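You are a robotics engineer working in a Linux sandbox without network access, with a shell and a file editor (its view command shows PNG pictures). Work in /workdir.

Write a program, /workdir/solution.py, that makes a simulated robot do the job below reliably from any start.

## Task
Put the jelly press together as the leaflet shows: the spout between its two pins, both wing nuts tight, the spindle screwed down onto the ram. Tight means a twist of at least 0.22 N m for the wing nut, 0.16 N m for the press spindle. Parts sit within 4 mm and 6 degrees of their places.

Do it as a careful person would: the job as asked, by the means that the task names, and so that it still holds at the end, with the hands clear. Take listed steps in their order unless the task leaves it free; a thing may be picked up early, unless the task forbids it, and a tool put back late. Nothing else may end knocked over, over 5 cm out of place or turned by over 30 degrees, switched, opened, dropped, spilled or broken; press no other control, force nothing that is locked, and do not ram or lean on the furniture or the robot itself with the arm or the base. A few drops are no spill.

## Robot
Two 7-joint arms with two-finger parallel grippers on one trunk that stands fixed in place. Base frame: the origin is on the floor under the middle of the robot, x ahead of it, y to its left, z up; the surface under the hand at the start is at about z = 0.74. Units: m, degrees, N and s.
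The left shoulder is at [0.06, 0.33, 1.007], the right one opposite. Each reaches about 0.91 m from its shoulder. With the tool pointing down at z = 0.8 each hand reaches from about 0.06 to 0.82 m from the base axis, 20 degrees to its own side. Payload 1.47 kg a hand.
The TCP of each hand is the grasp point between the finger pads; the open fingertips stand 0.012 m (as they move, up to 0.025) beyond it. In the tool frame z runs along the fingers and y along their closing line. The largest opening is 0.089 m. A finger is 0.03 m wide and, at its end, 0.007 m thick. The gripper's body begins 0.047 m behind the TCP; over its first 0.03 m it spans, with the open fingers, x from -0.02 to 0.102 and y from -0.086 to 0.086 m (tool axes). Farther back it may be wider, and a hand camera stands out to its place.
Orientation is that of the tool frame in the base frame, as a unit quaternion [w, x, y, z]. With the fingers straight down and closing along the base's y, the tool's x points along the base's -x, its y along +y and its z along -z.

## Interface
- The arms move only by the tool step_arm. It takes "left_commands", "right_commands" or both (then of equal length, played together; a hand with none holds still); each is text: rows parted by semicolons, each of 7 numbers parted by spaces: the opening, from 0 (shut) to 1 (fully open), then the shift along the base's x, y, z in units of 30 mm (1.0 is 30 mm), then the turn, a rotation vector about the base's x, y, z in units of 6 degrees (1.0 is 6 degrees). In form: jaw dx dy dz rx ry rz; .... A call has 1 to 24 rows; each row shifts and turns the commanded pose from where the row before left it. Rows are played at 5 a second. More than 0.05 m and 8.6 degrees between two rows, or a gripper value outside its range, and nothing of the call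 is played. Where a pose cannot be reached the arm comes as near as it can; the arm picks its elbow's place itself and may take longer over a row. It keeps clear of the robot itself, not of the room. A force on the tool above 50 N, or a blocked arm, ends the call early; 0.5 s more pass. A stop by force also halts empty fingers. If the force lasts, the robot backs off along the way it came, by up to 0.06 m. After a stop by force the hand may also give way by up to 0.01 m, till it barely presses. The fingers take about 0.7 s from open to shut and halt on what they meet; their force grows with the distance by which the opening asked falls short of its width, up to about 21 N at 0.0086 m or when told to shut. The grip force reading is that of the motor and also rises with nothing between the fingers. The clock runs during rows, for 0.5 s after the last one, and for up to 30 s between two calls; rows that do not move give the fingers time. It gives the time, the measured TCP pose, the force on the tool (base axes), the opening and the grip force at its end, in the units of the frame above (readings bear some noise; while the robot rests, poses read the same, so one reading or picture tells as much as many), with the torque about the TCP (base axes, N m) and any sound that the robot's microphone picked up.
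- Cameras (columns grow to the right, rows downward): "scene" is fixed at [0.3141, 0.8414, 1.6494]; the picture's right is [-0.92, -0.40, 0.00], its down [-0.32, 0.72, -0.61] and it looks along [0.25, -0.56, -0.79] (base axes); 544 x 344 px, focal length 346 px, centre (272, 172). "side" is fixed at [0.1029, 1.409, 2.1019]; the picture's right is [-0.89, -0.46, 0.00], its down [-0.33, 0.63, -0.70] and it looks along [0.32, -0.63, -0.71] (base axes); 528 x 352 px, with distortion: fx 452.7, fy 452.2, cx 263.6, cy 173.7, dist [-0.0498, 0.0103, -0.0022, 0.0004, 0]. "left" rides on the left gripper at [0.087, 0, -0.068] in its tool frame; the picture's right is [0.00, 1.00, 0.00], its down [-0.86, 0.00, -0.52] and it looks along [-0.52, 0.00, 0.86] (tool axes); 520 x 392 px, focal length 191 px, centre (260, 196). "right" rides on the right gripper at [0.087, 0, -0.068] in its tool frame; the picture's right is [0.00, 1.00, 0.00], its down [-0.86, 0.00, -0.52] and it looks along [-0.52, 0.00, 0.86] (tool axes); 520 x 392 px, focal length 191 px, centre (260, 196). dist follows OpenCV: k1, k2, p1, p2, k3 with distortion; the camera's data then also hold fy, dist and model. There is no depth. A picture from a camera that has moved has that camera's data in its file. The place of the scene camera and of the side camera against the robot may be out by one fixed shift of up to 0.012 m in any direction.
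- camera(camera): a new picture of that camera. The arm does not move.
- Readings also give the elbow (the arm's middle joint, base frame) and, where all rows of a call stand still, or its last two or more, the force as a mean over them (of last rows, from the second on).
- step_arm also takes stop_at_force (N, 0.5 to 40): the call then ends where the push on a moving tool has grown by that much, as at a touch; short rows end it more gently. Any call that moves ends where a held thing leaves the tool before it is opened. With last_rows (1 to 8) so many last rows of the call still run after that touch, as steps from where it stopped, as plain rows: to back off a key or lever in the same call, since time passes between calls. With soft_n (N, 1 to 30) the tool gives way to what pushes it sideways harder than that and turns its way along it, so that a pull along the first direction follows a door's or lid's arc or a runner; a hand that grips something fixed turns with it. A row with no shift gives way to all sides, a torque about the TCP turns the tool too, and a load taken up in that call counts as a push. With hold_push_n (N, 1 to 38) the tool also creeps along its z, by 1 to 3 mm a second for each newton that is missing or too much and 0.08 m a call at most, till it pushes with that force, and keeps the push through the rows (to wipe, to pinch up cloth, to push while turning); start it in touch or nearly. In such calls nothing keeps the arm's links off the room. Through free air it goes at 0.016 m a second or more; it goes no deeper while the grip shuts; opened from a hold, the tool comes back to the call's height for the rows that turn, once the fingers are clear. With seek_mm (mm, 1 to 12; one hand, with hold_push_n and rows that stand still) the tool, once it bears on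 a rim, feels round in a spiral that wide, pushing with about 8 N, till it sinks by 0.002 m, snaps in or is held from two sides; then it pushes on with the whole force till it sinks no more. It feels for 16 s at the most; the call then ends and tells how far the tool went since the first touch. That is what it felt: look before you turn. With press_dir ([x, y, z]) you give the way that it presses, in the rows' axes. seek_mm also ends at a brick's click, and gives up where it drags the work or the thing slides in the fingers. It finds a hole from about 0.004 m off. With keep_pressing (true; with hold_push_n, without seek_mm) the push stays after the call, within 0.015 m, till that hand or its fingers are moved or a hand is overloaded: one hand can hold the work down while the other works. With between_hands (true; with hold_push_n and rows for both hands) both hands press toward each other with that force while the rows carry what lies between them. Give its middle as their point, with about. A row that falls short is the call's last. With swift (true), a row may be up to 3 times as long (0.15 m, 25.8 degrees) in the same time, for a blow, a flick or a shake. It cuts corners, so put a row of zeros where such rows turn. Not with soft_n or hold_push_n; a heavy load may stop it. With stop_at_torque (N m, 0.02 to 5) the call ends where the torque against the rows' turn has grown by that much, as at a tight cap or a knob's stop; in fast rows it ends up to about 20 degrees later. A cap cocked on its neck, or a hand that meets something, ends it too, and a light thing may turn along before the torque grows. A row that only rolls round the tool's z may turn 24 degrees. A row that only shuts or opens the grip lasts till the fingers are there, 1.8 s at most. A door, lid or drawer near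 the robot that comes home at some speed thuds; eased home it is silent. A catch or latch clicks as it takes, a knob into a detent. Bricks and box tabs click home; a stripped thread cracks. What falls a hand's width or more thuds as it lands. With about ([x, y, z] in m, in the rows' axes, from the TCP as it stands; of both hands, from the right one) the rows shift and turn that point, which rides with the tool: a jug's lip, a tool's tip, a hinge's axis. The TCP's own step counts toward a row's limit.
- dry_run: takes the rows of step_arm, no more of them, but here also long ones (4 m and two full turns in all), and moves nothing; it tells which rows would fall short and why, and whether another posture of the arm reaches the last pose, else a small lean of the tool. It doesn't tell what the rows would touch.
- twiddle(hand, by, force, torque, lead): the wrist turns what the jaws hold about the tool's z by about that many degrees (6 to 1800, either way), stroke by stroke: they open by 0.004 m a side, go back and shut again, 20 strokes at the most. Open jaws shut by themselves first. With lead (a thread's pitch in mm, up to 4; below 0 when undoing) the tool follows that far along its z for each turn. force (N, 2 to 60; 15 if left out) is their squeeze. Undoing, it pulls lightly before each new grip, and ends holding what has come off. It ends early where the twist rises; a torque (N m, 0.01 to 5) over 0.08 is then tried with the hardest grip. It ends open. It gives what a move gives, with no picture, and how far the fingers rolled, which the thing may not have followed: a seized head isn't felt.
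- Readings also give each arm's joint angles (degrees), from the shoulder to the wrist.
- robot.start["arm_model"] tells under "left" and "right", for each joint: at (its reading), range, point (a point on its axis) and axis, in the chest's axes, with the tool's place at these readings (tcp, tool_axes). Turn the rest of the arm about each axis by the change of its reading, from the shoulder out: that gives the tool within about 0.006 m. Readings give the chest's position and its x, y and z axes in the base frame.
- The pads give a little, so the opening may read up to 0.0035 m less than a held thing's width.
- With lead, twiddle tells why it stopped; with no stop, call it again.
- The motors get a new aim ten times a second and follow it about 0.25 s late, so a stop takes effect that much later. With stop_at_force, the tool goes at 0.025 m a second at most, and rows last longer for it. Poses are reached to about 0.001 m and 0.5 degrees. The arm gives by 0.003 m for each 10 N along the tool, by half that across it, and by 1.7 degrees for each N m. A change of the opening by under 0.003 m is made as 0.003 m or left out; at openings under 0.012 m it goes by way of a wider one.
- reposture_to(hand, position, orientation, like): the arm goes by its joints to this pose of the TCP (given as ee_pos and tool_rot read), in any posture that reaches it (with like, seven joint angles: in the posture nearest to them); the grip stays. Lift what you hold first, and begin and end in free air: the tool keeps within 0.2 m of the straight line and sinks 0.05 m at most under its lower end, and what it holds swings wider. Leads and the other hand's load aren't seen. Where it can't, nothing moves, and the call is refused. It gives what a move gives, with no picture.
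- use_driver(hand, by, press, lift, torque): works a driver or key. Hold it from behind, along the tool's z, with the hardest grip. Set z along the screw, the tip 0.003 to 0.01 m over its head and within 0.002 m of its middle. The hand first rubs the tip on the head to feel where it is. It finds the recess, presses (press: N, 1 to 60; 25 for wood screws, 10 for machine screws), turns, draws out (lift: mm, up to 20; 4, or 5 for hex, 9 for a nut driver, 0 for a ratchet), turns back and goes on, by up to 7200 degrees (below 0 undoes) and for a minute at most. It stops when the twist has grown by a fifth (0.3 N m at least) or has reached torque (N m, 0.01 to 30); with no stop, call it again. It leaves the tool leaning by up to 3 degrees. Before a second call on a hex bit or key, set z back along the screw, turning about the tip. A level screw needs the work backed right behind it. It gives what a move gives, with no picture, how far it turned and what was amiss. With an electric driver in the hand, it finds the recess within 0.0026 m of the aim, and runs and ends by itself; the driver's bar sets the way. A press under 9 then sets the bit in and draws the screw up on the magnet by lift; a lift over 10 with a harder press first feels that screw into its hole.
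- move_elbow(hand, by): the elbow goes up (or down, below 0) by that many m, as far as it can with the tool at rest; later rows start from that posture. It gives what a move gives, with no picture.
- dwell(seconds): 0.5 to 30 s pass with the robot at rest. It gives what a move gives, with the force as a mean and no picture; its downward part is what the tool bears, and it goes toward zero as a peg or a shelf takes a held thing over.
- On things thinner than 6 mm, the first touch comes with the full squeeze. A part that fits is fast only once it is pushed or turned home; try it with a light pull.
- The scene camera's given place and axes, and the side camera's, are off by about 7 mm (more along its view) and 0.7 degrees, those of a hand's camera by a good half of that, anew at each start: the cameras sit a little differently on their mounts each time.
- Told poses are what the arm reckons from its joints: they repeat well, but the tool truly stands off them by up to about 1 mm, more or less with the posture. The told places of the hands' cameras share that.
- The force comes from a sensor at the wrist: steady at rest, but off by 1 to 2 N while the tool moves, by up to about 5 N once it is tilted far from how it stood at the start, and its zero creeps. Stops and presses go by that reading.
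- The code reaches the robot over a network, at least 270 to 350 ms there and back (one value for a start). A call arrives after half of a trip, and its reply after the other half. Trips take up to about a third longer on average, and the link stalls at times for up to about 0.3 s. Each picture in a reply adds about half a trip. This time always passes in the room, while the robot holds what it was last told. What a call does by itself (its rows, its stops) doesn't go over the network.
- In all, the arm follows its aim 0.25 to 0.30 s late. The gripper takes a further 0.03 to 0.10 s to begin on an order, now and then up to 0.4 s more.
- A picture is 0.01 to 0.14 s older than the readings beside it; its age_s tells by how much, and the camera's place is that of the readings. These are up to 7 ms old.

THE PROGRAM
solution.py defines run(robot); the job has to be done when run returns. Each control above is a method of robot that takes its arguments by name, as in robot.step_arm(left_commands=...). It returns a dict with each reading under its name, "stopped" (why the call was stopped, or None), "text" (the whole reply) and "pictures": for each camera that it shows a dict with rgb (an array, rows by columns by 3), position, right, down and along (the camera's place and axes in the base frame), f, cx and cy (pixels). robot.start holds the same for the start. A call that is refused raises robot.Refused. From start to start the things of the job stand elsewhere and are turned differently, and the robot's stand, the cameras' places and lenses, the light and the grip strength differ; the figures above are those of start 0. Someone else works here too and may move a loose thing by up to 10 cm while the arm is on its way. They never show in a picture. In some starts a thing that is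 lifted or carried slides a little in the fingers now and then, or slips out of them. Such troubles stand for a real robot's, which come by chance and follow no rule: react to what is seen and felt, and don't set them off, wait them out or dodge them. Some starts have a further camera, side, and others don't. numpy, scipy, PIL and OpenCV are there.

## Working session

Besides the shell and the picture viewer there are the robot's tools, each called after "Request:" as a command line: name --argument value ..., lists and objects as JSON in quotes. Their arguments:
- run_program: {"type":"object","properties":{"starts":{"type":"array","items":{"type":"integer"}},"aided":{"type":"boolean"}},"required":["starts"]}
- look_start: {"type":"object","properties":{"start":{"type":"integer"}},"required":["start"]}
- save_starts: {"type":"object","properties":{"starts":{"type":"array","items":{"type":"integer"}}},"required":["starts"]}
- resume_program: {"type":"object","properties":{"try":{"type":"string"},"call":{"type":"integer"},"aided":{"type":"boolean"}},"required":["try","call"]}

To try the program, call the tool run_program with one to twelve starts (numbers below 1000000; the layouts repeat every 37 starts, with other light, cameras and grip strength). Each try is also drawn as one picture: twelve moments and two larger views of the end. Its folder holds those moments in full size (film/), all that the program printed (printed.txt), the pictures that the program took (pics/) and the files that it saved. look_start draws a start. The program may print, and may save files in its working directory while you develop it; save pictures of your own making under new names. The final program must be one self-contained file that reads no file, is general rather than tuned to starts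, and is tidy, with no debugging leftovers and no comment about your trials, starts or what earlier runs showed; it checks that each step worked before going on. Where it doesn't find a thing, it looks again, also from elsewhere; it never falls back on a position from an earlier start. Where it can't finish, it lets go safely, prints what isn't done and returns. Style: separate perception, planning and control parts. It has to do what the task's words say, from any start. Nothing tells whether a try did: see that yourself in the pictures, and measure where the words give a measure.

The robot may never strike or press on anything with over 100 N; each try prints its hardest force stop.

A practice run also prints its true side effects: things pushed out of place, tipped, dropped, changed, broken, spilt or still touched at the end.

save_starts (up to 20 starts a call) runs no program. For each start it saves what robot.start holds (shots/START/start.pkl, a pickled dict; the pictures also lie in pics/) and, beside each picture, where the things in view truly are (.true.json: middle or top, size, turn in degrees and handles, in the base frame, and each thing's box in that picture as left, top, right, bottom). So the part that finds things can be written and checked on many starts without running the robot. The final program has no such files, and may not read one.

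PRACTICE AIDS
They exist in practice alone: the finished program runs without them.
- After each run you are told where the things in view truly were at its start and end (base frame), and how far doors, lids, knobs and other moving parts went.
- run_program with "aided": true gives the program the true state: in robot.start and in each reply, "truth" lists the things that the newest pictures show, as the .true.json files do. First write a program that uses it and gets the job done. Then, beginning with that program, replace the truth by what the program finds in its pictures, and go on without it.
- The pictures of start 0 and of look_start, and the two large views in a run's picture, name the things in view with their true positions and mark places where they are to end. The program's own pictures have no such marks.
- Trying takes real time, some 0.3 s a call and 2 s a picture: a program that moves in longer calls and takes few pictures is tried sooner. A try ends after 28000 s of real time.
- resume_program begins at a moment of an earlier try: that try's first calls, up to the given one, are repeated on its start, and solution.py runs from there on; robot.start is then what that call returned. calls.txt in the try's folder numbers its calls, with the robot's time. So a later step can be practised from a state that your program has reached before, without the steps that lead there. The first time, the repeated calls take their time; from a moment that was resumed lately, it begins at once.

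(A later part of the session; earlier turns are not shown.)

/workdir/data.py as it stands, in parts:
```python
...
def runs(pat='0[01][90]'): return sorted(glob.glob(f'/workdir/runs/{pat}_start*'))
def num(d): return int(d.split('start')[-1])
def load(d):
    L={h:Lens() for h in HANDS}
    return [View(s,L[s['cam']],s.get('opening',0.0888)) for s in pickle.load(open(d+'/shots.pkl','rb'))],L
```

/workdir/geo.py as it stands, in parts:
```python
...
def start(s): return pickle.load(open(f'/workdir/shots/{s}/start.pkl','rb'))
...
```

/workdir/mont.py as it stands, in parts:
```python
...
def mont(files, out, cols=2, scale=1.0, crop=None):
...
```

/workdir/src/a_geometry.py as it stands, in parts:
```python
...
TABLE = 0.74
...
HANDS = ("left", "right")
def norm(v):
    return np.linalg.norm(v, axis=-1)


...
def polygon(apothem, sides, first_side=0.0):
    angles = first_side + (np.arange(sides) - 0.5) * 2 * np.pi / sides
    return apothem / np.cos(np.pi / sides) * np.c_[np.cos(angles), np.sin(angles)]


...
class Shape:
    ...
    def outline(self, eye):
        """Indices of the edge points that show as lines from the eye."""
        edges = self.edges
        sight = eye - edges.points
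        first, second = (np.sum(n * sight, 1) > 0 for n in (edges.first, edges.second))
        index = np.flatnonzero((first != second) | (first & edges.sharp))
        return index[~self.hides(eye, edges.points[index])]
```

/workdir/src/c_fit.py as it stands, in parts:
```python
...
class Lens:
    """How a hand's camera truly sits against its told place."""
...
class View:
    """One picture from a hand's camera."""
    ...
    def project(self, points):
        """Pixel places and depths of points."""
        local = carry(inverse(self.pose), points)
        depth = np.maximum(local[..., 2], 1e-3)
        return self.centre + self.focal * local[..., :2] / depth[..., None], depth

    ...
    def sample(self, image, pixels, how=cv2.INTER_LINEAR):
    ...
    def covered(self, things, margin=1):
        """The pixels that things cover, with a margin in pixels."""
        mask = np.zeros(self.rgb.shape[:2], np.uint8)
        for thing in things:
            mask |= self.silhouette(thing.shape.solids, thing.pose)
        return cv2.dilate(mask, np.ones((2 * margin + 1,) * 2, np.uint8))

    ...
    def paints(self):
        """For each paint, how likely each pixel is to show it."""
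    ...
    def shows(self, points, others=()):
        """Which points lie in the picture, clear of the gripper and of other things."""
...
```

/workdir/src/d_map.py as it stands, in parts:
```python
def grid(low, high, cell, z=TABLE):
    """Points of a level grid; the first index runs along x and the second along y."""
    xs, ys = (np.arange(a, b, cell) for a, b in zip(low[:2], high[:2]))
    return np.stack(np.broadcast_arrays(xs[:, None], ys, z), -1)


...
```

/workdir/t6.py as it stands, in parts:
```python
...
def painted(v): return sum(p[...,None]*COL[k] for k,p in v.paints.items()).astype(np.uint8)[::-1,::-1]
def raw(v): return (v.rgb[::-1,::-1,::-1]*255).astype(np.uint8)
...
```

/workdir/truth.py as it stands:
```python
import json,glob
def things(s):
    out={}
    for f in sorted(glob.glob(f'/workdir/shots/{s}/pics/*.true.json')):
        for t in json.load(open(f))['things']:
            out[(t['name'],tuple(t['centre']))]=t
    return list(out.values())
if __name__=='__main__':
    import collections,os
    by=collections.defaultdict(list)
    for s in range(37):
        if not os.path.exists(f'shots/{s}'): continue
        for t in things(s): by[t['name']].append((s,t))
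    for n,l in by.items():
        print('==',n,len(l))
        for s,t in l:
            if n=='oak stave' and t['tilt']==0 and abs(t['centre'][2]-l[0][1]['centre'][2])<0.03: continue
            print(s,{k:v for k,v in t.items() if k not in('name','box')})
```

```bash
cd /workdir && cat src/f_route.py src/g_views.py src/h_arm.py src/j_job.py; cat dev.py data.py t7.py
```

```text
# =============================================================================================
# Planning: reach, clearance and routes
# =============================================================================================

LONGEST_ARM = 0.642       # from shoulder to wrist, with the elbow still a little bent
FLANGE = 0.247            # from the TCP back to the level of the wrist joint
WRIST_OFFSET = 0.076      # from the tool's axis to the wrist joint
ROW_SHIFT, ROW_TURN = 0.035, 8 * DEG
OVER_LOOSE_THINGS = TABLE + 0.115
BERTH = 0.02              # clearance kept while crossing the table

Load = namedtuple("Load", "shape pose")


class Chain:
    """The joints of one arm."""

    def __init__(self, model, chest):
        self.zero, self.limits = np.radians(model["at"]), np.radians(model["range"])
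        self.points = carry(chest, model["point"])
        self.axes = unit(np.array(model["axis"]) @ chest[:3, :3].T)
        self.shoulder = self.points[0]
        self.tool = chest @ shift(*model["tcp"])
        self.tool[:3, :3] = chest[:3, :3] @ np.array(model["tool_axes"]).T
        quarter, half = (np.array([turned_about(p, a * angle)
                                   for p, a in zip(self.points, self.axes)])
                         for angle in (np.pi / 2, np.pi))
        self.fixed = (np.eye(4) + half) / 2
        self.cosine, self.sine = np.eye(4) - self.fixed, quarter - self.fixed

    def forward(self, joints):
        """The tool's pose, and a point and the direction of each joint's axis."""
        angles = (joints - self.zero)[:, None, None]
        frames = np.array(list(itertools.accumulate(
            self.fixed + np.cos(angles) * self.cosine + np.sin(angles) * self.sine, np.matmul)))
        points, axes = (np.einsum("nij,nj->ni", frames[:, :3, :3], v)
                        for v in (self.points, self.axes))
        return frames[-1] @ self.tool, points + frames[:, :3, 3], axes

    def solve(self, joints, tool):
        """The joints that the least motion leads to for this pose, or None."""
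        for _ in range(12):
            now, points, axes = self.forward(joints)
            error = np.r_[origin(tool) - origin(now), turn_vector(tool @ inverse(now))]
            if norm(error) < 1e-3:
                inside = np.all(np.abs(joints - self.limits.mean(1))
                                < np.ptp(self.limits, axis=1) / 2 - 3 * DEG)
                return joints if inside else None
            slopes = np.hstack([np.cross(axes, origin(now) - points), axes])
            step = slopes @ np.linalg.solve(slopes.T @ slopes + 1e-4 * np.eye(6), error)
            joints = joints + step * min(1, 0.3 / np.abs(step).max())
        return None

    def stretch(self, tool):
        """About how far the wrist stands from the shoulder at this pose."""
        back = self.shoulder - origin(tool) + FLANGE * tool[:3, 2]
        along = back @ tool[:3, 2]
        return np.hypot(along, norm(back - along * tool[:3, 2]) - WRIST_OFFSET)

    def wrist_play(self, tool):
        """About how far the last joint is from the gap in its range."""
        return abs(wrap(yaw_and_lean(tool)[0] - azimuth(origin(tool) - self.shoulder)))

    def pulled_in(self, tool):
        """The pose, drawn level toward the shoulder till it is within reach."""
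        inward = unit((self.shoulder - origin(tool)) * (1, 1, 0))
        for _ in range(20):
            excess = self.stretch(tool) - LONGEST_ARM
            if excess < 0.1 * MM:
                break
            tool = shift(*inward * excess) @ tool
        return tool

    def balls(self, joints):
        """Middles of balls that cover the links; the first ones cover the column."""
        tool, points, _ = self.forward(joints)
        bones = [self.shoulder - 0.26 * Z, *points[[0, 2, 3, 4]],
                 origin(tool) - FLANGE * tool[:3, 2]]
        return np.vstack([np.linspace(a, b, n) for a, b, n in
                          zip(bones, bones[1:], (7, 7, 2, 9, 3))])


class Room:
    """What a moving hand must keep clear of: points on things, and balls on the robot."""

    LINK = 0.06

    def __init__(self, points, robot_balls=()):
        self.points = np.reshape(points, (-1, 3))
        self.balls = np.reshape(robot_balls, (-1, 3))
        self.tree = cKDTree(self.points)

    def gap(self, shape, pose, enough=BERTH):
        """The clearance of a body from the things, the table aside."""
        near = self.tree.query_ball_point(carry(pose, shape.middle), shape.radius + enough,
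                                          return_sorted=False)
        gap = shape.gap(carry(inverse(pose), self.points[near]), enough)
        return min(gap, shape.gap(carry(inverse(pose), self.balls), enough + self.LINK) - self.LINK)

    def hand_gap(self, tool, opening, load=None, enough=BERTH):
        gap = self.gap(gripper(opening), tool, enough)
        return min(gap, self.gap(load.shape, tool @ load.pose, enough)) if load else gap

    def links_clear(self, balls):
        """Whether an arm's moving links are clear of the table, the things and the robot."""
        balls = balls[14:]
        others = norm(balls[:, None] - self.balls[7:]).min(initial=1) - 2 * self.LINK
        things = self.tree.query(balls, distance_upper_bound=0.1)[0].min() - self.LINK
        return min(others, things, balls[:, 2].min() - self.LINK - TABLE) > 0.005


def lowest(tool, opening, load=None):
    """The height of the lowest point of a hand and what it holds."""
    low = carry(tool, gripper(opening).corners)[:, 2].min()
    return min(low, carry(tool @ load.pose, load.shape.corners)[:, 2].min()) if load else low


def glide(start, end, spin=None, when=(0, 1), step=ROW_SHIFT):
    """Tool poses along a line, turning by spin about the vertical over a part of the way."""
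    (yaw, lean), (last_yaw, last_lean) = yaw_and_lean(start), yaw_and_lean(end)
    spin = wrap(last_yaw - yaw) if spin is None else spin
    moves = norm(origin(end) - origin(start)) / step
    turns = 1.05 * np.hypot(spin, norm(last_lean - lean)) / ROW_TURN
    knots = np.unique([0, *when, 1])
    poses = []
    for a, b in zip(knots, knots[1:]):
        count = max(moves * (b - a), turns if a == when[0] else 0, 1e-6)
        for t in np.linspace(a, b, int(np.ceil(count)) + 1)[1:]:
            share = np.interp(t, when, (0, 1))
            poses.append(tool_pose(origin(start) + t * (origin(end) - origin(start)),
                                   yaw + share * spin, lean + share * (last_lean - lean)))
    return poses


def follow(chain, joints, poses, room):
    """The joints at the end of a way, or None if the arm can't go it."""
    for pose in poses:
        joints = chain.solve(joints, pose)
        if joints is None or not room.links_clear(chain.balls(joints)):
            return None
    return joints


def find_route(chain, joints, start, goal, room, opening, load=None):
    """Poses that lead up, across and down to the goal, and the joints there; or None."""
    def column(foot, height):
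        line = glide(foot, raised(foot, height - foot[2, 3]), step=0.02)
        return [foot] + [chain.pulled_in(pose) for pose in line]

    def clear(poses, margin):
        return all(room.hand_gap(pose, opening, load, margin + MM) >= margin for pose in poses)

    margins = [min(0.006, room.hand_gap(end, opening, load) - 0.7 * MM) for end in (start, goal)]
    base = max(end[2, 3] + max(0, OVER_LOOSE_THINGS - lowest(end, opening, load))
               for end in (start, goal))
    spin = wrap(yaw_and_lean(goal)[0] - yaw_and_lean(start)[0])
    for height in base + np.array([0, 0.02, 0.045, 0.07, 0.1, 0.14, 0.18, 0.23]):
        up, down = column(start, height), column(goal, height)[::-1]
        if not (clear(up, margins[0]) and clear(down, margins[1])):
            return None
        for way, when in itertools.product((spin, spin - np.copysign(2 * np.pi, spin)),
                                           ((0, 1), (0.5, 1), (0, 0.5))):
            across = [chain.pulled_in(pose) for pose in glide(up[-1], down[0], way, when)]
            if min(lowest(pose, opening, load) for pose in across) < OVER_LOOSE_THINGS - 0.01:
                continue
            if clear(across, BERTH - MM):
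                poses = up[1:] + across + down[1:]
                end = follow(chain, joints, poses, room)
                if end is not None:
                    return poses, end
    return None


SURVEY_HEIGHT = TABLE + 0.32


def coverage(view, cells):
    """How well a view shows each cell from each of four sides."""
    sight = view.eye - cells
    sides = np.array([X, Y, -X, -Y])
    facing = np.maximum(unit(sight * (1, 1, 0)) @ sides.T, 0) ** 2
    sharpness = np.minimum(0.42 / norm(sight), 1.1) ** 3
    return facing * (sharpness * view.shows(cells))[:, None]


def next_views(chains, views, cells, outline, count, least_gain):
    """The hands and tool poses whose pictures would add the most to what is seen of the cells."""
    options = []
    for hand, chain in chains.items():
        for radius, bearing, facing in itertools.product(
                (0.32, 0.42, 0.52, 0.62), np.arange(-120, 121, 15) * DEG,
                np.arange(45, 316, 45) * DEG):
            point = chain.shoulder * (1, 1, 0) + radius * heading(bearing) + SURVEY_HEIGHT * Z
            own_side = point[1] * np.sign(chain.shoulder[1]) > -0.1
            if own_side and -0.06 < depth_inside(outline, point):
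                tool = tool_pose(point, bearing + facing)
                options.append((hand, tool, coverage(views[0].imagined(tool), cells)))
    covered, chosen = sum(coverage(view, cells) for view in views), []
    while options and len(chosen) < count:
        gains = [np.mean(np.exp(-2 * covered) * (1 - np.exp(-2 * more))) for *_, more in options]
        if max(gains) < least_gain:
            break
        hand, tool, more = options.pop(int(np.argmax(gains)))
        covered = covered + more
        chosen.append((hand, tool))
    return chosen


# =============================================================================================
# Control: one arm's motions and touches
# =============================================================================================


class Trouble(Exception):
    """A step did not work out; the text says which and how."""


def read_pose(reply, hand):
    w, *axis = unit(reply[hand + "_tool_rot"])
    angle = wrap(2 * np.arctan2(norm(axis), w))
    return shift(*reply[hand + "_ee_pos"]) @ turn(unit(axis) * angle)


class Arm:
    """One arm with its gripper and camera."""

    def __init__(self, robot, hand):
        self.robot, self.hand = robot, hand
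        chest = shift(*robot.start["chest position"])
        chest[:3, :3] = np.array(robot.start["chest axes"]).T
        self.chain = Chain(robot.start["arm_model"][hand], chest)
        self.lens = Lens()
        self.read(robot.start)
        self.jaw = self.opening

    def read(self, reply):
        self.reply = reply
        self.tool = read_pose(reply, self.hand)
        self.joints = np.radians(reply[self.hand + "_joint angles"])
        self.opening = reply[self.hand + "_grip_width"]
        self.force = np.array(reply[self.hand + "_contact_force"])
        self.torque = np.array(reply[self.hand + "_ft_torque"])

    def rows(self, steps, **options):
        """Play steps, each a shift and a rotation vector; tell why they were stopped, if so."""
        text = "; ".join(" ".join(f"{value:.4f}" for value in (
            np.clip(self.jaw / WIDEST, 0, 1), *step[:3] / 0.03, *step[3:] / (6 * DEG)))
            for step in np.reshape(steps, (-1, 6)))
        self.read(self.robot.step_arm(**{self.hand + "_commands": text}, **options))
        return self.reply["stopped"]

    def travel(self, poses):
        """Go through poses in free air."""
        while poses:
            chunk, poses = [self.tool] + poses[:22], poses[22:]
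            steps = [np.r_[origin(b) - origin(a), turn_vector(b @ inverse(a))]
                     for a, b in zip(chunk, chunk[1:])]
            stopped = self.rows(steps + [np.zeros(6)] * (not poses))
            distance, angle = apart(self.tool, chunk[-1])
            if stopped or distance > 0.008 or angle > 3 * DEG:
                raise Trouble(f"the {self.hand} arm did not arrive ({stopped or 'fell short'})")

    def set_jaw(self, opening):
        self.jaw = opening
        self.rows(np.zeros(6))

    def look(self):
        picture = self.robot.camera(camera=self.hand)["pictures"][self.hand]
        return View(picture, self.lens, self.opening)


class Job:
    def __init__(self, robot):
        self.arms = {hand: Arm(robot, hand) for hand in HANDS}
        self.chains = {hand: arm.chain for hand, arm in self.arms.items()}
        self.views = [View(robot.start["pictures"][hand], arm.lens, arm.opening)
                      for hand, arm in self.arms.items()]
        self.parked = set()

    def room(self, arm):
        other, = (a for a in self.arms.values() if a is not arm)
        balls = [arm.chain.balls(arm.joints)[:7], other.chain.balls(other.joints),
                 carry(other.tool, [(0, 0, -0.02), (0, 0, -0.1), (0, 0, -0.18), (0.07, 0, -0.08)])]
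        return Room([], np.vstack([balls[0], balls[1], balls[2]]))

    def go(self, arm, goal):
        found = find_route(arm.chain, arm.joints, arm.tool, goal, self.room(arm), arm.opening)
        if found is None:
            print("no route", arm.hand, origin(arm.tool), origin(goal), yaw_and_lean(goal)[0] / DEG)
            return False
        arm.travel(found[0])
        print(arm.hand, (np.degrees(arm.joints - found[1])).round(), np.degrees(arm.joints).round()) if np.abs(arm.joints - found[1]).max() > 8 * DEG else 0
        return True

    def park(self, arm):
        if arm.hand not in self.parked:
            side = np.sign(arm.chain.shoulder[1])
            self.go(arm, tool_pose((0.3, side * 0.55, SURVEY_HEIGHT + 0.02), side * 130 * DEG))
            self.parked.add(arm.hand)

    def use(self, hand):
        for other in HANDS:
            if other != hand:
                self.park(self.arms[other])
        self.parked.discard(hand)
        return self.arms[hand]

    def survey(self):
        for arm in self.arms.values():
            arm.travel(glide(arm.tool, raised(arm.tool, max(SURVEY_HEIGHT - arm.tool[2, 3], 0.001))))
        for count in (6, 9):
            outline = table_outline(self.views)
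            cells = grid(outline.min(0), outline.max(0), 0.04)
            cells = cells[depth_inside(outline, cells) > 0]
            cells = cells[np.min([norm(cells - c.shoulder) for c in self.chains.values()], 0) < 0.97]
            todo = next_views(self.chains, self.views, cells, outline, count, 0.012)
            while todo:
                i = int(np.argmin([(hand in self.parked) * 9 + np.dot(apart(self.arms[hand].tool, tool), (1, 0.2)) for hand, tool in todo]))
                hand, tool = todo.pop(i)
                arm = self.use(hand)
                if self.go(arm, tool):
                    self.views.append(arm.look())


def run(robot):
    import pickle
    shots = [dict(robot.start["pictures"][h], cam=h) for h in HANDS]
    camera = robot.camera
    def spy(**k):
        r = camera(**k); shots.append(dict(r["pictures"][k["camera"]], cam=k["camera"])); return r
    class Spy:
        def __getattr__(self, n): return spy if n == "camera" else getattr(robot, n)
    Job(Spy()).survey()
    pickle.dump(shots, open("shots.pkl", "wb"))
import glob,pickle,time,sys
exec(''.join(open(f).read() for f in sorted(glob.glob('/workdir/src/*.py'))))
np.set_printoptions(precision=4,suppress=True,linewidth=170)
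def draw(view,things,scale=3,crop=None,others=None,gamma=1):
    im=cv2.resize((view.rgb[...,::-1]**gamma*255).astype(np.uint8),None,fx=scale,fy=scale,interpolation=cv2.INTER_CUBIC)
    P=[]
    for t in things:
        i=visible_edges(view,t,things if others is None else others)
        if not len(i): continue
        _,px,n,_=edge_normals(view,t,i); P.append(px)
        for p,m in zip((px+0.5)*scale-0.5,n):
            d=np.array([m[1],-m[0]])*1.5
            cv2.line(im,tuple(((p-d)*8).astype(int)),tuple(((p+d)*8).astype(int)),(255,255,0),1,cv2.LINE_AA,3)
    if crop is not None:
        c=(view.project(crop[0])[0]*scale).astype(int); h=crop[1]
        im=cv2.copyMakeBorder(im,2*h,2*h,2*h,2*h,0); c=np.clip(c,-h,np.array([520,392])*scale+h).astype(int); im=im[c[1]+h:c[1]+3*h,c[0]+h:c[0]+3*h]
    return im[::-1,::-1].copy()
from dev import *
from truth import things as truth_things
from mont import mont
NAMES={'jelly press stand':'stand','juice pan':'pan','socket ring':'ring','oak stave':'stave','basket hoop':'hoop','wooden ram':'ram','press yoke':'yoke','thick washer':'washer'}
def from_truth(t):
    k=NAMES.get(t['name'])
    if k is None: return None
    yaw=(t['yaw']-(90 if k in('pan','ring','hoop') else 0))*DEG
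    sh=SHAPES[k]; R=turn(Z*yaw); p=np.array(t['centre'])-carry(R,sh.middle)
    if abs(p[2]-TABLE)<0.002: p[2]=TABLE
    th=Thing(k,shift(*p)@R); th.t=t; return th
def truth(layout): return [x for x in map(from_truth,truth_things(layout%37)) if x]
def runs(pat='0[01][90]'): return sorted(glob.glob(f'/workdir/runs/{pat}_start*'))
def num(d): return int(d.split('start')[-1])
def load(d):
    L={h:Lens() for h in HANDS}
    return [View(s,L[s['cam']],s.get('opening',0.0888)) for s in pickle.load(open(d+'/shots.pkl','rb'))],L
from data import *
F=pickle.load(open('t3.pkl','rb')); out={}
for d in runs():
    if len(sys.argv)>1 and str(num(d)) not in sys.argv[1:]: continue
    V,L=load(d); o=table_outline(V); T=truth(num(d)); K=[]; txt=[]
    for kind in('stand','yoke','ring','rack'): K+=search(kind,V,K,o,1)[:1]
    fit(K,V,lenses=list(L.values())); K=[]
    for kind in KINDS:
        if kind=='stave': fit(K,V,[freedom(t) for t in K],lenses=list(L.values()),reaches=(2,1.4,1))
        t0=time.time(); n=KINDS[kind].count
        R=search(kind,V,K,o,n,3*MM if kind in('nut','washer') else 4*MM); K+=R[:n]
        def err(t):
            c=[x for x in T if x.kind==kind]
            if not c or kind=='washer': return ''
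            x=min(c,key=lambda x:norm(x.middle-t.middle)); sy=KINDS[kind].symmetry
            e=norm(x.middle-t.middle)*1e3; a=wrap(yaw_of(t.pose)-yaw_of(x.pose),2*np.pi/sy)/DEG if sy and x.t['tilt']==0 else 0
            return '!(%.0f,%.0f)'%(e,a) if e>3 or abs(a)>3.5 else ''
        txt.append('%s %s|%s'%(kind[:3],' '.join('%.0f'%(t.merit*100)+err(t)+('L%.0f'%(tilt_of(t.pose)/DEG) if tilt_of(t.pose)>.1 else '') for t in R[:n]),'%.0f'%(R[n].merit*100) if len(R)>n else '')+(' %.1fs'%(time.time()-t0) if time.time()-t0>3 else ''))
    print(num(d),' '.join(txt)); out[d]=({h:l.error for h,l in L.items()},[(t.kind,t.pose) for t in K])
    sys.stdout.flush()
if len(sys.argv)==1: pickle.dump(out,open('t7.pkl','wb'))
```

View /workdir/start0/pics/000_scene.png

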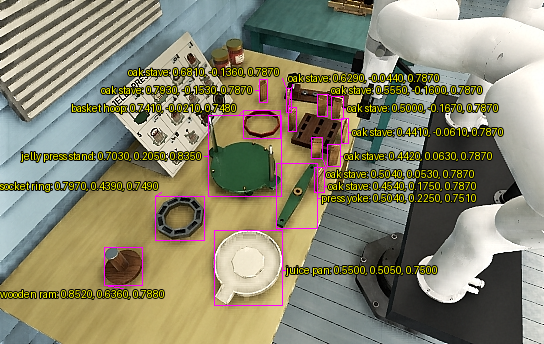

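```bash
cd /workdir && cat t6.py mont.py && cat t5.py | head -40
```

```text
from data import *
COL=dict(table=(90,190,190),green=(0,200,0),white=(255,255,255),grey=(200,120,60),black=(80,0,0),oak=(0,140,255),walnut=(160,0,160),red=(0,0,255),brass=(255,255,0))
def painted(v): return sum(p[...,None]*COL[k] for k,p in v.paints.items()).astype(np.uint8)[::-1,::-1]
def raw(v): return (v.rgb[::-1,::-1,::-1]*255).astype(np.uint8)
if __name__=='__main__':
  ims=[]
  for n in (126,137,114,145):
    V,L=load([d for d in runs() if num(d)==n][0])
    v=min(V,key=lambda v:norm(v.at_height(v.centre-[0,50],0.74)-[0.55,-0.15,0.74])); t=time.time(); v.paints; print(time.time()-t)
    ims+=[raw(v),painted(v)]
  mont(ims,'v/a.png',4,0.95)
import sys, cv2, numpy as np
def mont(files, out, cols=2, scale=1.0, crop=None):
    ims=[]
    for f in files:
        im=cv2.imread(f) if isinstance(f,str) else f
        if crop: im=im[crop[1]:crop[3],crop[0]:crop[2]]
        im=cv2.resize(im,None,fx=scale,fy=scale,interpolation=cv2.INTER_CUBIC)
        ims.append(im)
    h=max(i.shape[0] for i in ims); w=max(i.shape[1] for i in ims)
    rows=(len(ims)+cols-1)//cols
    M=np.zeros((rows*h,cols*w,3),np.uint8)
    for k,i in enumerate(ims):
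        r,c=divmod(k,cols); M[r*h:r*h+i.shape[0],c*w:c*w+i.shape[1]]=i
    cv2.imwrite(out,M)
if __name__=='__main__':
    mont(sys.argv[4:],sys.argv[1],int(sys.argv[2]),float(sys.argv[3]))
import pickle,numpy as np
def fitpaint(x):
    w=np.ones(len(x))
    for _ in range(8):
        b=np.average(x[:,0],weights=w); sb=np.sqrt(np.average((x[:,0]-b)**2,weights=w))
        grow=1+0.5*np.minimum(x[:,0],0)**2; out=[b,sb]; m=((x[:,0]-b)/sb)**2
        for c in(1,2):
            k,a=np.polyfit(x[:,0],x[:,c],1,w=np.sqrt(w)/grow); r=(x[:,c]-a-k*x[:,0])/grow; s=np.sqrt(np.average(r**2,weights=w)); out+=[a,k,s]; m+=(r/s)**2
        w=(8+3)/(8+m)
    return tuple(round(float(v),3) for v in out)
if __name__=='__main__':
    C=pickle.load(open('t4.pkl','rb'))
    for k,x in C.items(): print(k,len(x),fitpaint(x))
```

```bash
cd /workdir && export OMP_NUM_THREADS=1 OPENBLAS_NUM_THREADS=1 && cat > t9.py <<'E'
from t6 import *
V,L=load([d for d in runs() if num(d)==126][0])
print(len(V))
ims=[]
for v in V[0:17:3]:
    ims+=[raw(v),painted(v)]
mont(ims,'v/a.png',4,0.9)
E
python t9.py
```

```text
15
```

View /workdir/v/a.png

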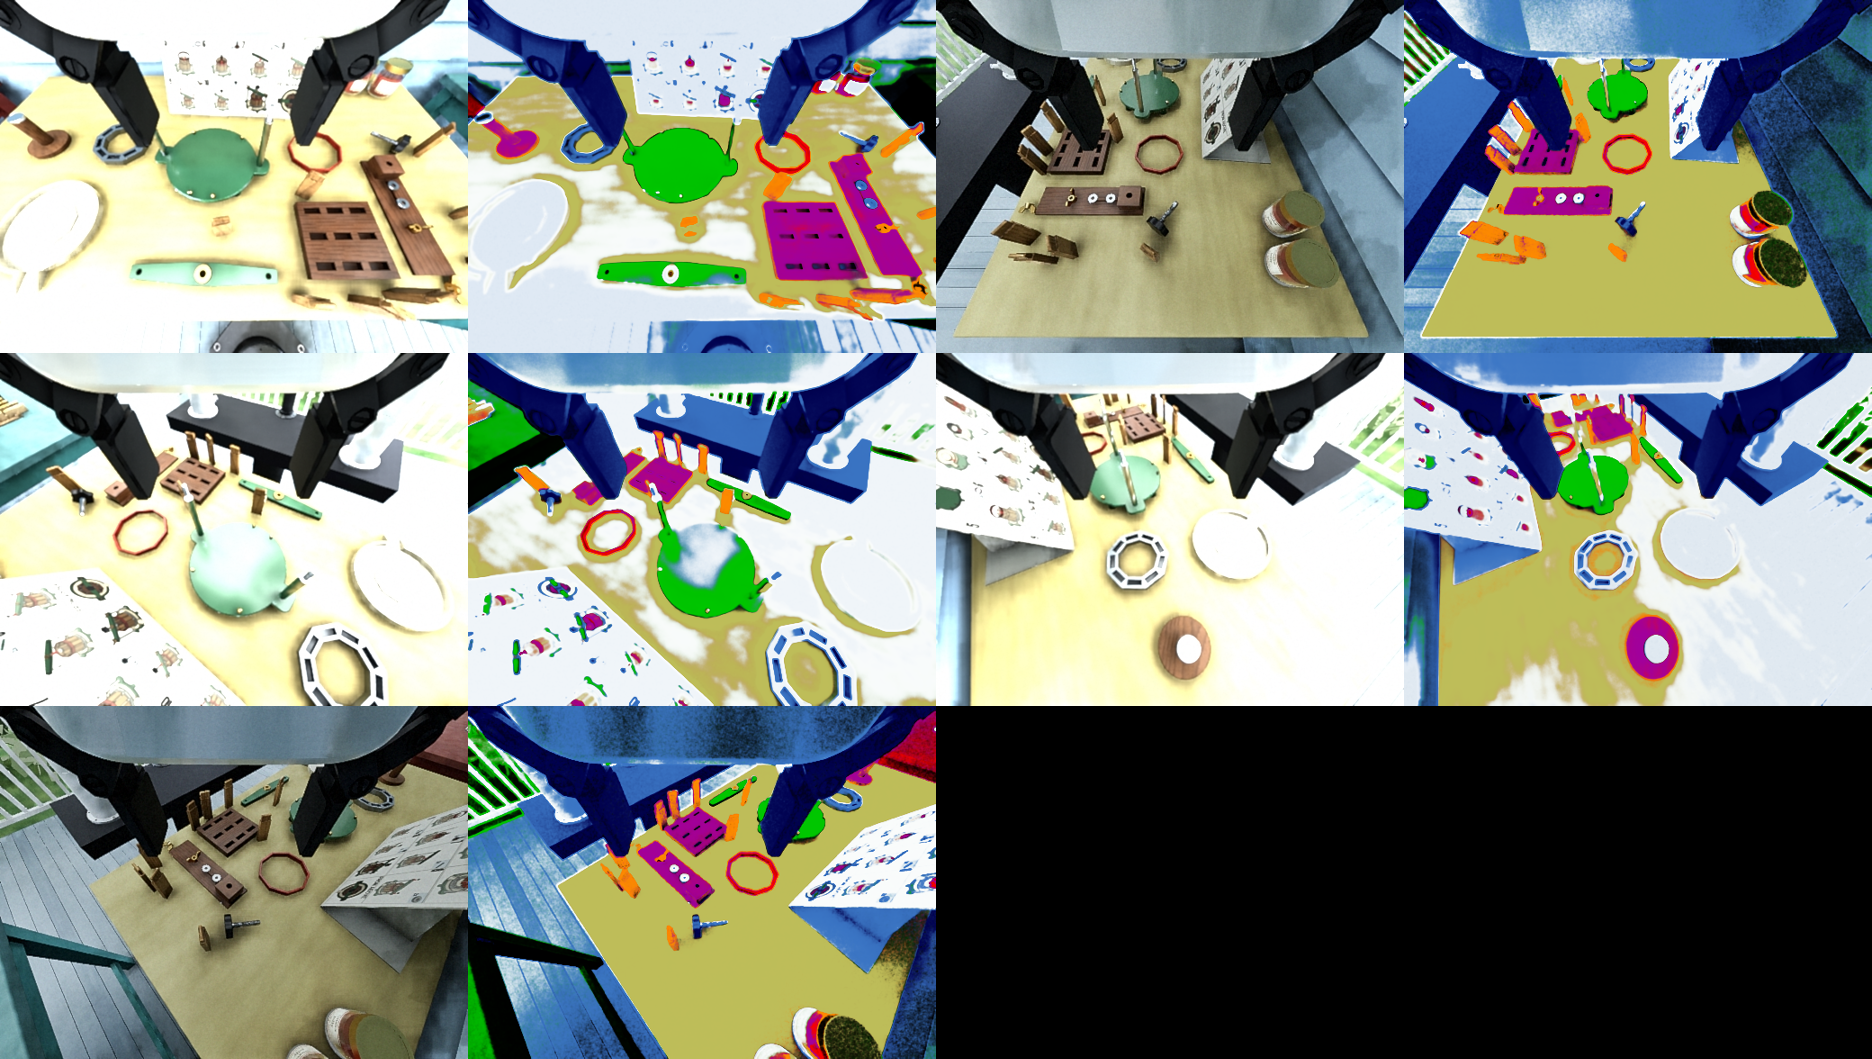

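```bash
cd /workdir && export OMP_NUM_THREADS=1 OPENBLAS_NUM_THREADS=1 && cat > t10.py <<'E'
from data import *
def stat(v):
    c=grid((0.42,-0.3),(0.75,0.5),0.01).reshape(-1,3); c=c[v.shows(c)]
    if len(c)<50: return None
    x=v.sample(v.rgb,v.project(c)[0]); return np.median(x,0), np.mean(x.min(1)>0.93), np.mean(x.max(1)>0.98)
for s in range(37):
    S=pickle.load(open(f'shots/{s}/start.pkl','rb'))
    o=[]
    for h in HANDS:
        m,a,b=stat(View(S['pictures'][h],Lens(),0.0888)); o.append('%3d %3d %3d %.2f %.2f'%(*(m*255),a,b))
    print(s,' | '.join(o),end='   ||  ' if s%2==0 else '\n')
print()
for d in runs():
    V,L=load(d); o=[]
    for h in HANDS:
        r=[stat(v) for v in V if v.lens is L[h]]; o.append(' '.join('%d'%(x[0][1]*255) for x in r if x))
    print(num(d),' | '.join(o))
E
python t10.py
```

```text
0 140 123  78 0.00 0.00 | 126 119  74 0.00 0.00   ||  1 126 116  71 0.00 0.00 | 113 109  68 0.00 0.00
2 161 128  77 0.00 0.00 | 135 117  73 0.00 0.00   ||  3 155 138  95 0.00 0.00 | 132 122  86 0.00 0.00
4 146 140  95 0.00 0.00 | 146 130  87 0.00 0.00   ||  5 204 179 106 0.00 0.04 | 158 133  81 0.00 0.00
6 123 117  78 0.01 0.01 | 118  99  64 0.00 0.00   ||  7 132 115  70 0.00 0.00 | 167 151  92 0.00 0.00
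8 113  98  61 0.00 0.00 | 105 101  64 0.00 0.00   ||  9 125 108  69 0.00 0.00 | 133 123  81 0.00 0.00
10 120 113  76 0.01 0.01 | 134 131  90 0.00 0.00   ||  11 168 151  95 0.00 0.00 | 142 131  85 0.00 0.00
12 164 158 106 0.03 0.02 | 195 183 122 0.08 0.08   ||  13 172 156  99 0.00 0.00 | 150 132  83 0.00 0.00
14 156 144  92 0.00 0.00 | 148 142 100 0.00 0.00   ||  15 155 131  80 0.00 0.00 | 136 108  66 0.00 0.00
16 161 142  94 0.04 0.05 | 142 126  84 0.00 0.00   ||  17 151 124  75 0.00 0.05 | 126 106  69 0.00 0.00
18 148 140  90 0.03 0.03 | 109 104  70 0.00 0.00   ||  19 163 140  90 0.00 0.00 | 170 144  91 0.00 0.00
20 141 117  71 0.00 0.00 | 141 119  73 0.00 0.00   ||  21 166 159 114 0.01 0.00 | 172 156 111 0.00 0.01
22 135 116  74 0.00 0.00 |  98  98  69 0.00 0.00   ||  23 161 140  85 0.00 0.00 |  88  90  57 0.00 0.00
24 114  99  59 0.00 0.00 | 114 101  59 0.00 0.00   ||  25 154 134  86 0.00 0.00 | 162 142  98 0.00 0.03
26 137 133  93 0.00 0.00 | 132 123  86 0.00 0.00   ||  27 145 129  85 0.00 0.00 | 143 117  74 0.00 0.00
28 135 122  78 0.00 0.00 | 149 131  82 0.00 0.00   ||  29 145 126  80 0.00 0.00 | 133 118  78 0.00 0.00
30 139 118  72 0.00 0.00 | 151 125  75 0.00 0.00   ||  31 151 138  88 0.00 0.00 | 139 126  92 0.00 0.00
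32 130 119  76 0.00 0.00 | 163 141  86 0.00 0.00   ||  33 140 119  73 0.00 0.00 | 129 110  70 0.00 0.00
34 135 121  70 0.00 0.00 | 129 111  64 0.00 0.00   ||  35 154 132  81 0.00 0.00 | 116 100  65 0.00 0.00
36 162 135  84 0.00 0.01 | 159 134  82 0.00 0.00   ||  
111 149 175 166 139 154 168 180 156 149 139 | 106 124 112 107 131
125 152 163 168 163 155 135 138 132 140 114 191 118 109 139 144 | 142
113 104 118 120 116 136 133 145 114 108 113 | 127 100 109 120 126
114 117 101 121 128 121 119 119 121 133 96 | 115 118 130 147 141
117 106 130 141 141 145 138 122 109 125 146 | 113 134 137 157 143
119 95 112 140 149 150 118 134 147 140 122 | 116 177 161 148 141 126
123 145 168 181 149 141 146 186 152 164 153 | 118 147 161 128 146
126 229 254 254 216 254 250 254 | 118 108 150 136 140 137 134 121
134 138 158 159 155 156 168 158 141 | 135 144 144 158 137 123
137 155 122 156 161 182 172 139 181 133 148 | 120 161 163 132 120
142 175 164 150 194 177 181 161 154 142 196 171 | 181 158 165 139
143 150 166 152 137 164 152 108 123 160 159 | 130 151 149 136 150
145 180 201 167 160 199 176 175 200 177 | 158 165 134 154 147 141
147 105 104 107 117 137 109 101 102 119 | 91 102 118 112 105 111 101
```

```bash
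cd /workdir && export OMP_NUM_THREADS=1 OPENBLAS_NUM_THREADS=1 && ls runs/010_start113 runs/010_start113/pics | head -40; head -12 runs/010_start113/calls.txt | cut -c1-200; cat > src/d_map.py <<'E'


# =============================================================================================
# Perception: the table, and what stands on it besides the parts
# =============================================================================================


def grid(low, high, cell, z=TABLE):
    """Points of a level grid; the first index runs along x and the second along y."""
    xs, ys = (np.arange(a, b, cell) for a, b in zip(low[:2], high[:2]))
    return np.stack(np.broadcast_arrays(xs[:, None], ys, z), -1)


def depth_inside(outline, points):
    """How far points lie inside a convex outline; negative outside it."""
    sides = ConvexHull(outline).equations
    return -(np.asarray(points)[..., :2] @ sides[:, :2].T + sides[:, 2]).max(-1)


def grown(outline, margin):
    around = np.reshape(outline, (-1, 1, 2)) + polygon(margin, 8)
    return cv2.convexHull(around.reshape(-1, 2).astype(np.float32))[:, 0]


def table_outline(views):
    """The rectangle round the largest level patch that has the table's colour."""
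    cells = grid((-0.3, -1.3), (1.3, 1.3), 0.01)
    votes, seen = np.zeros((2, *cells.shape[:2]))
    for view in views:
        pixels, distance = view.project(cells)[0], norm(cells - view.eye)
        glare = view.sample(view.rgb, pixels).min(-1) > 0.93
        weight = (view.shows(cells) & ~glare & (distance < 1.1)) / distance ** 2
        votes += weight * (view.sample(view.paints["table"], pixels) > 0.5)
        seen += weight
    patch = ndimage.binary_opening(votes > 0.45 * seen, np.ones((3, 3)))
    labels, count = ndimage.label(ndimage.binary_dilation(patch, iterations=3))
    if not count:
        return None
    largest = patch & (labels == np.bincount(labels[patch]).argmax())
    return cv2.boxPoints(cv2.minAreaRect(cells[largest][:, :2].astype(np.float32)))


def find_clutter(views, things, outline, cell=0.01):
    """Points on whatever hides the table from every side and is none of the known things."""
    cells = grid(outline.min(0), outline.max(0), cell)
    bare = [(view.paints["table"] > 0.5).astype(np.float32) for view in views]
    known = [view.covered(things, 2) for view in views]

    def see_through(points):
        clear, blocked = np.zeros((2, *points.shape[:-1]))
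        for view, table, mask in zip(views, bare, known):
            pixels = view.project(points)[0]
            counts = (view.shows(points) & (norm(points - view.eye) < 0.8)
                      & (view.sample(view.rgb, pixels).min(-1) < 0.93))
            table = view.sample(table, pixels) > 0.5
            clear += counts & table
            blocked += counts & ~table & (view.sample(mask, pixels, cv2.INTER_NEAREST) == 0)
        return clear, blocked

    clear, blocked = see_through(cells)
    footprint = (blocked >= 2) & (clear <= 0.15 * blocked) & (depth_inside(outline, cells) > cell)
    footprint = ndimage.binary_opening(footprint, np.ones((2, 2)))
    columns = cells[footprint][:, None] + np.arange(cell / 2, 0.3, cell)[:, None] * Z
    if not len(columns):
        return np.zeros((0, 3))
    clear, blocked = see_through(columns)
    room = ndimage.distance_transform_edt(footprint)[footprint] * cell
    solid = np.minimum.accumulate(clear <= 0.1 * blocked, axis=1)
    return columns[solid & (columns[..., 2] - TABLE < 0.03 + 5 * room[:, None])]
E
cat > t11.py <<'E'
from data import *
F=pickle.load(open('t7.pkl','rb')) 
print(list(F)[:3])
for d in runs():
    V,L=load(d); o=table_outline(V); print(num(d),o.round(2).tolist())
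E
python t11.py
```

```text
runs/010_start113:
calls.txt
film
film.png
pics
printed.txt
shots.pkl
solution.py

runs/010_start113/pics:
000_left.json
000_left.png
000_right.json
000_right.png
000_scene.json
000_scene.png
000_side.json
000_side.png
010_left.json
010_left.png
014_left.json
014_left.png
017_left.json
017_left.png
020_left.json
020_left.png
024_right.json
024_right.png
026_right.json
026_right.png
029_right.json
029_right.png
032_right.json
032_right.png
038_left.json
038_left.png
040_left.json
040_left.png
043_left.json
043_left.png
1 1.4 s step_arm
2 2.6 s step_arm
3 7.9 s step_arm
4 13.2 s step_arm
5 18.4 s step_arm
6 20.3 s step_arm
7 20.6 s camera
8 26.1 s step_arm
9 30.8 s step_arm
10 31.1 s camera
11 34.4 s step_arm
12 34.8 s camera
['/workdir/runs/009_start111', '/workdir/runs/009_start125', '/workdir/runs/010_start113']
111 [[0.4099999964237213, -0.44999998807907104], [1.1399999856948853, -0.44999998807907104], [1.1399999856948853, 0.8500000238418579], [0.4099999964237213, 0.8500000238418579]]
125 [[-0.20000000298023224, 0.8600000143051147], [0.7200000286102295, -0.05999999865889549], [1.2200000286102295, 0.4399999976158142], [0.30000001192092896, 1.3600000143051147]]
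113 [[0.4099999964237213, -0.4000000059604645], [1.1399999856948853, -0.4000000059604645], [1.1399999856948853, 0.9100000262260437], [0.4099999964237213, 0.9100000262260437]]
114 [[0.3100000023841858, -0.4000000059604645], [1.0199999809265137, -0.4000000059604645], [1.0199999809265137, 0.8899999856948853], [0.3100000023841858, 0.8899999856948853]]
117 [[0.36000001430511475, -0.38999998569488525], [1.0700000524520874, -0.38999998569488525], [1.0700000524520874, 0.8999999761581421], [0.36000001430511475, 0.8999999761581421]]
119 [[0.36000001430511475, -0.5], [1.0700000524520874, -0.5], [1.0700000524520874, 0.800000011920929], [0.36000001430511475, 0.800000011920929]]
123 [[0.3700000047683716, 0.7400000095367432], [0.3700000047683716, -0.550000011920929], [1.0700000524520874, -0.550000011920929], [1.0700000524520874, 0.7400000095367432]]
126 [[0.3100000023841858, -0.49000000953674316], [1.0099999904632568, -0.5099999904632568], [1.0399999618530273, 0.6600000262260437], [0.33000001311302185, 0.6800000071525574]]
134 [[0.4000000059604645, 0.7400000095367432], [0.4099999964237213, -0.550000011920929], [1.1200000047683716, -0.550000011920929], [1.1100000143051147, 0.75]]
137 [[0.3700000047683716, 0.8999999761581421], [0.3700000047683716, -0.38999998569488525], [1.0700000524520874, -0.38999998569488525], [1.0700000524520874, 0.8999999761581421]]
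142 [[0.4099999964237213, -0.3499999940395355], [1.1200000047683716, -0.3499999940395355], [1.1200000047683716, 0.949999988079071], [0.4099999964237213, 0.949999988079071]]
143 [[0.41999998688697815, -0.4000000059604645], [1.1299999952316284, -0.4000000059604645], [1.1299999952316284, 0.8899999856948853], [0.41999998688697815, 0.8899999856948853]]
145 [[0.3700000047683716, -0.49000000953674316], [1.0700000524520874, -0.49000000953674316], [1.0700000524520874, 0.7900000214576721], [0.3700000047683716, 0.7900000214576721]]
147 [[0.3700000047683716, -0.550000011920929], [1.0700000524520874, -0.550000011920929], [1.0700000524520874, 0.7400000095367432], [0.3700000047683716, 0.7400000095367432]]
```

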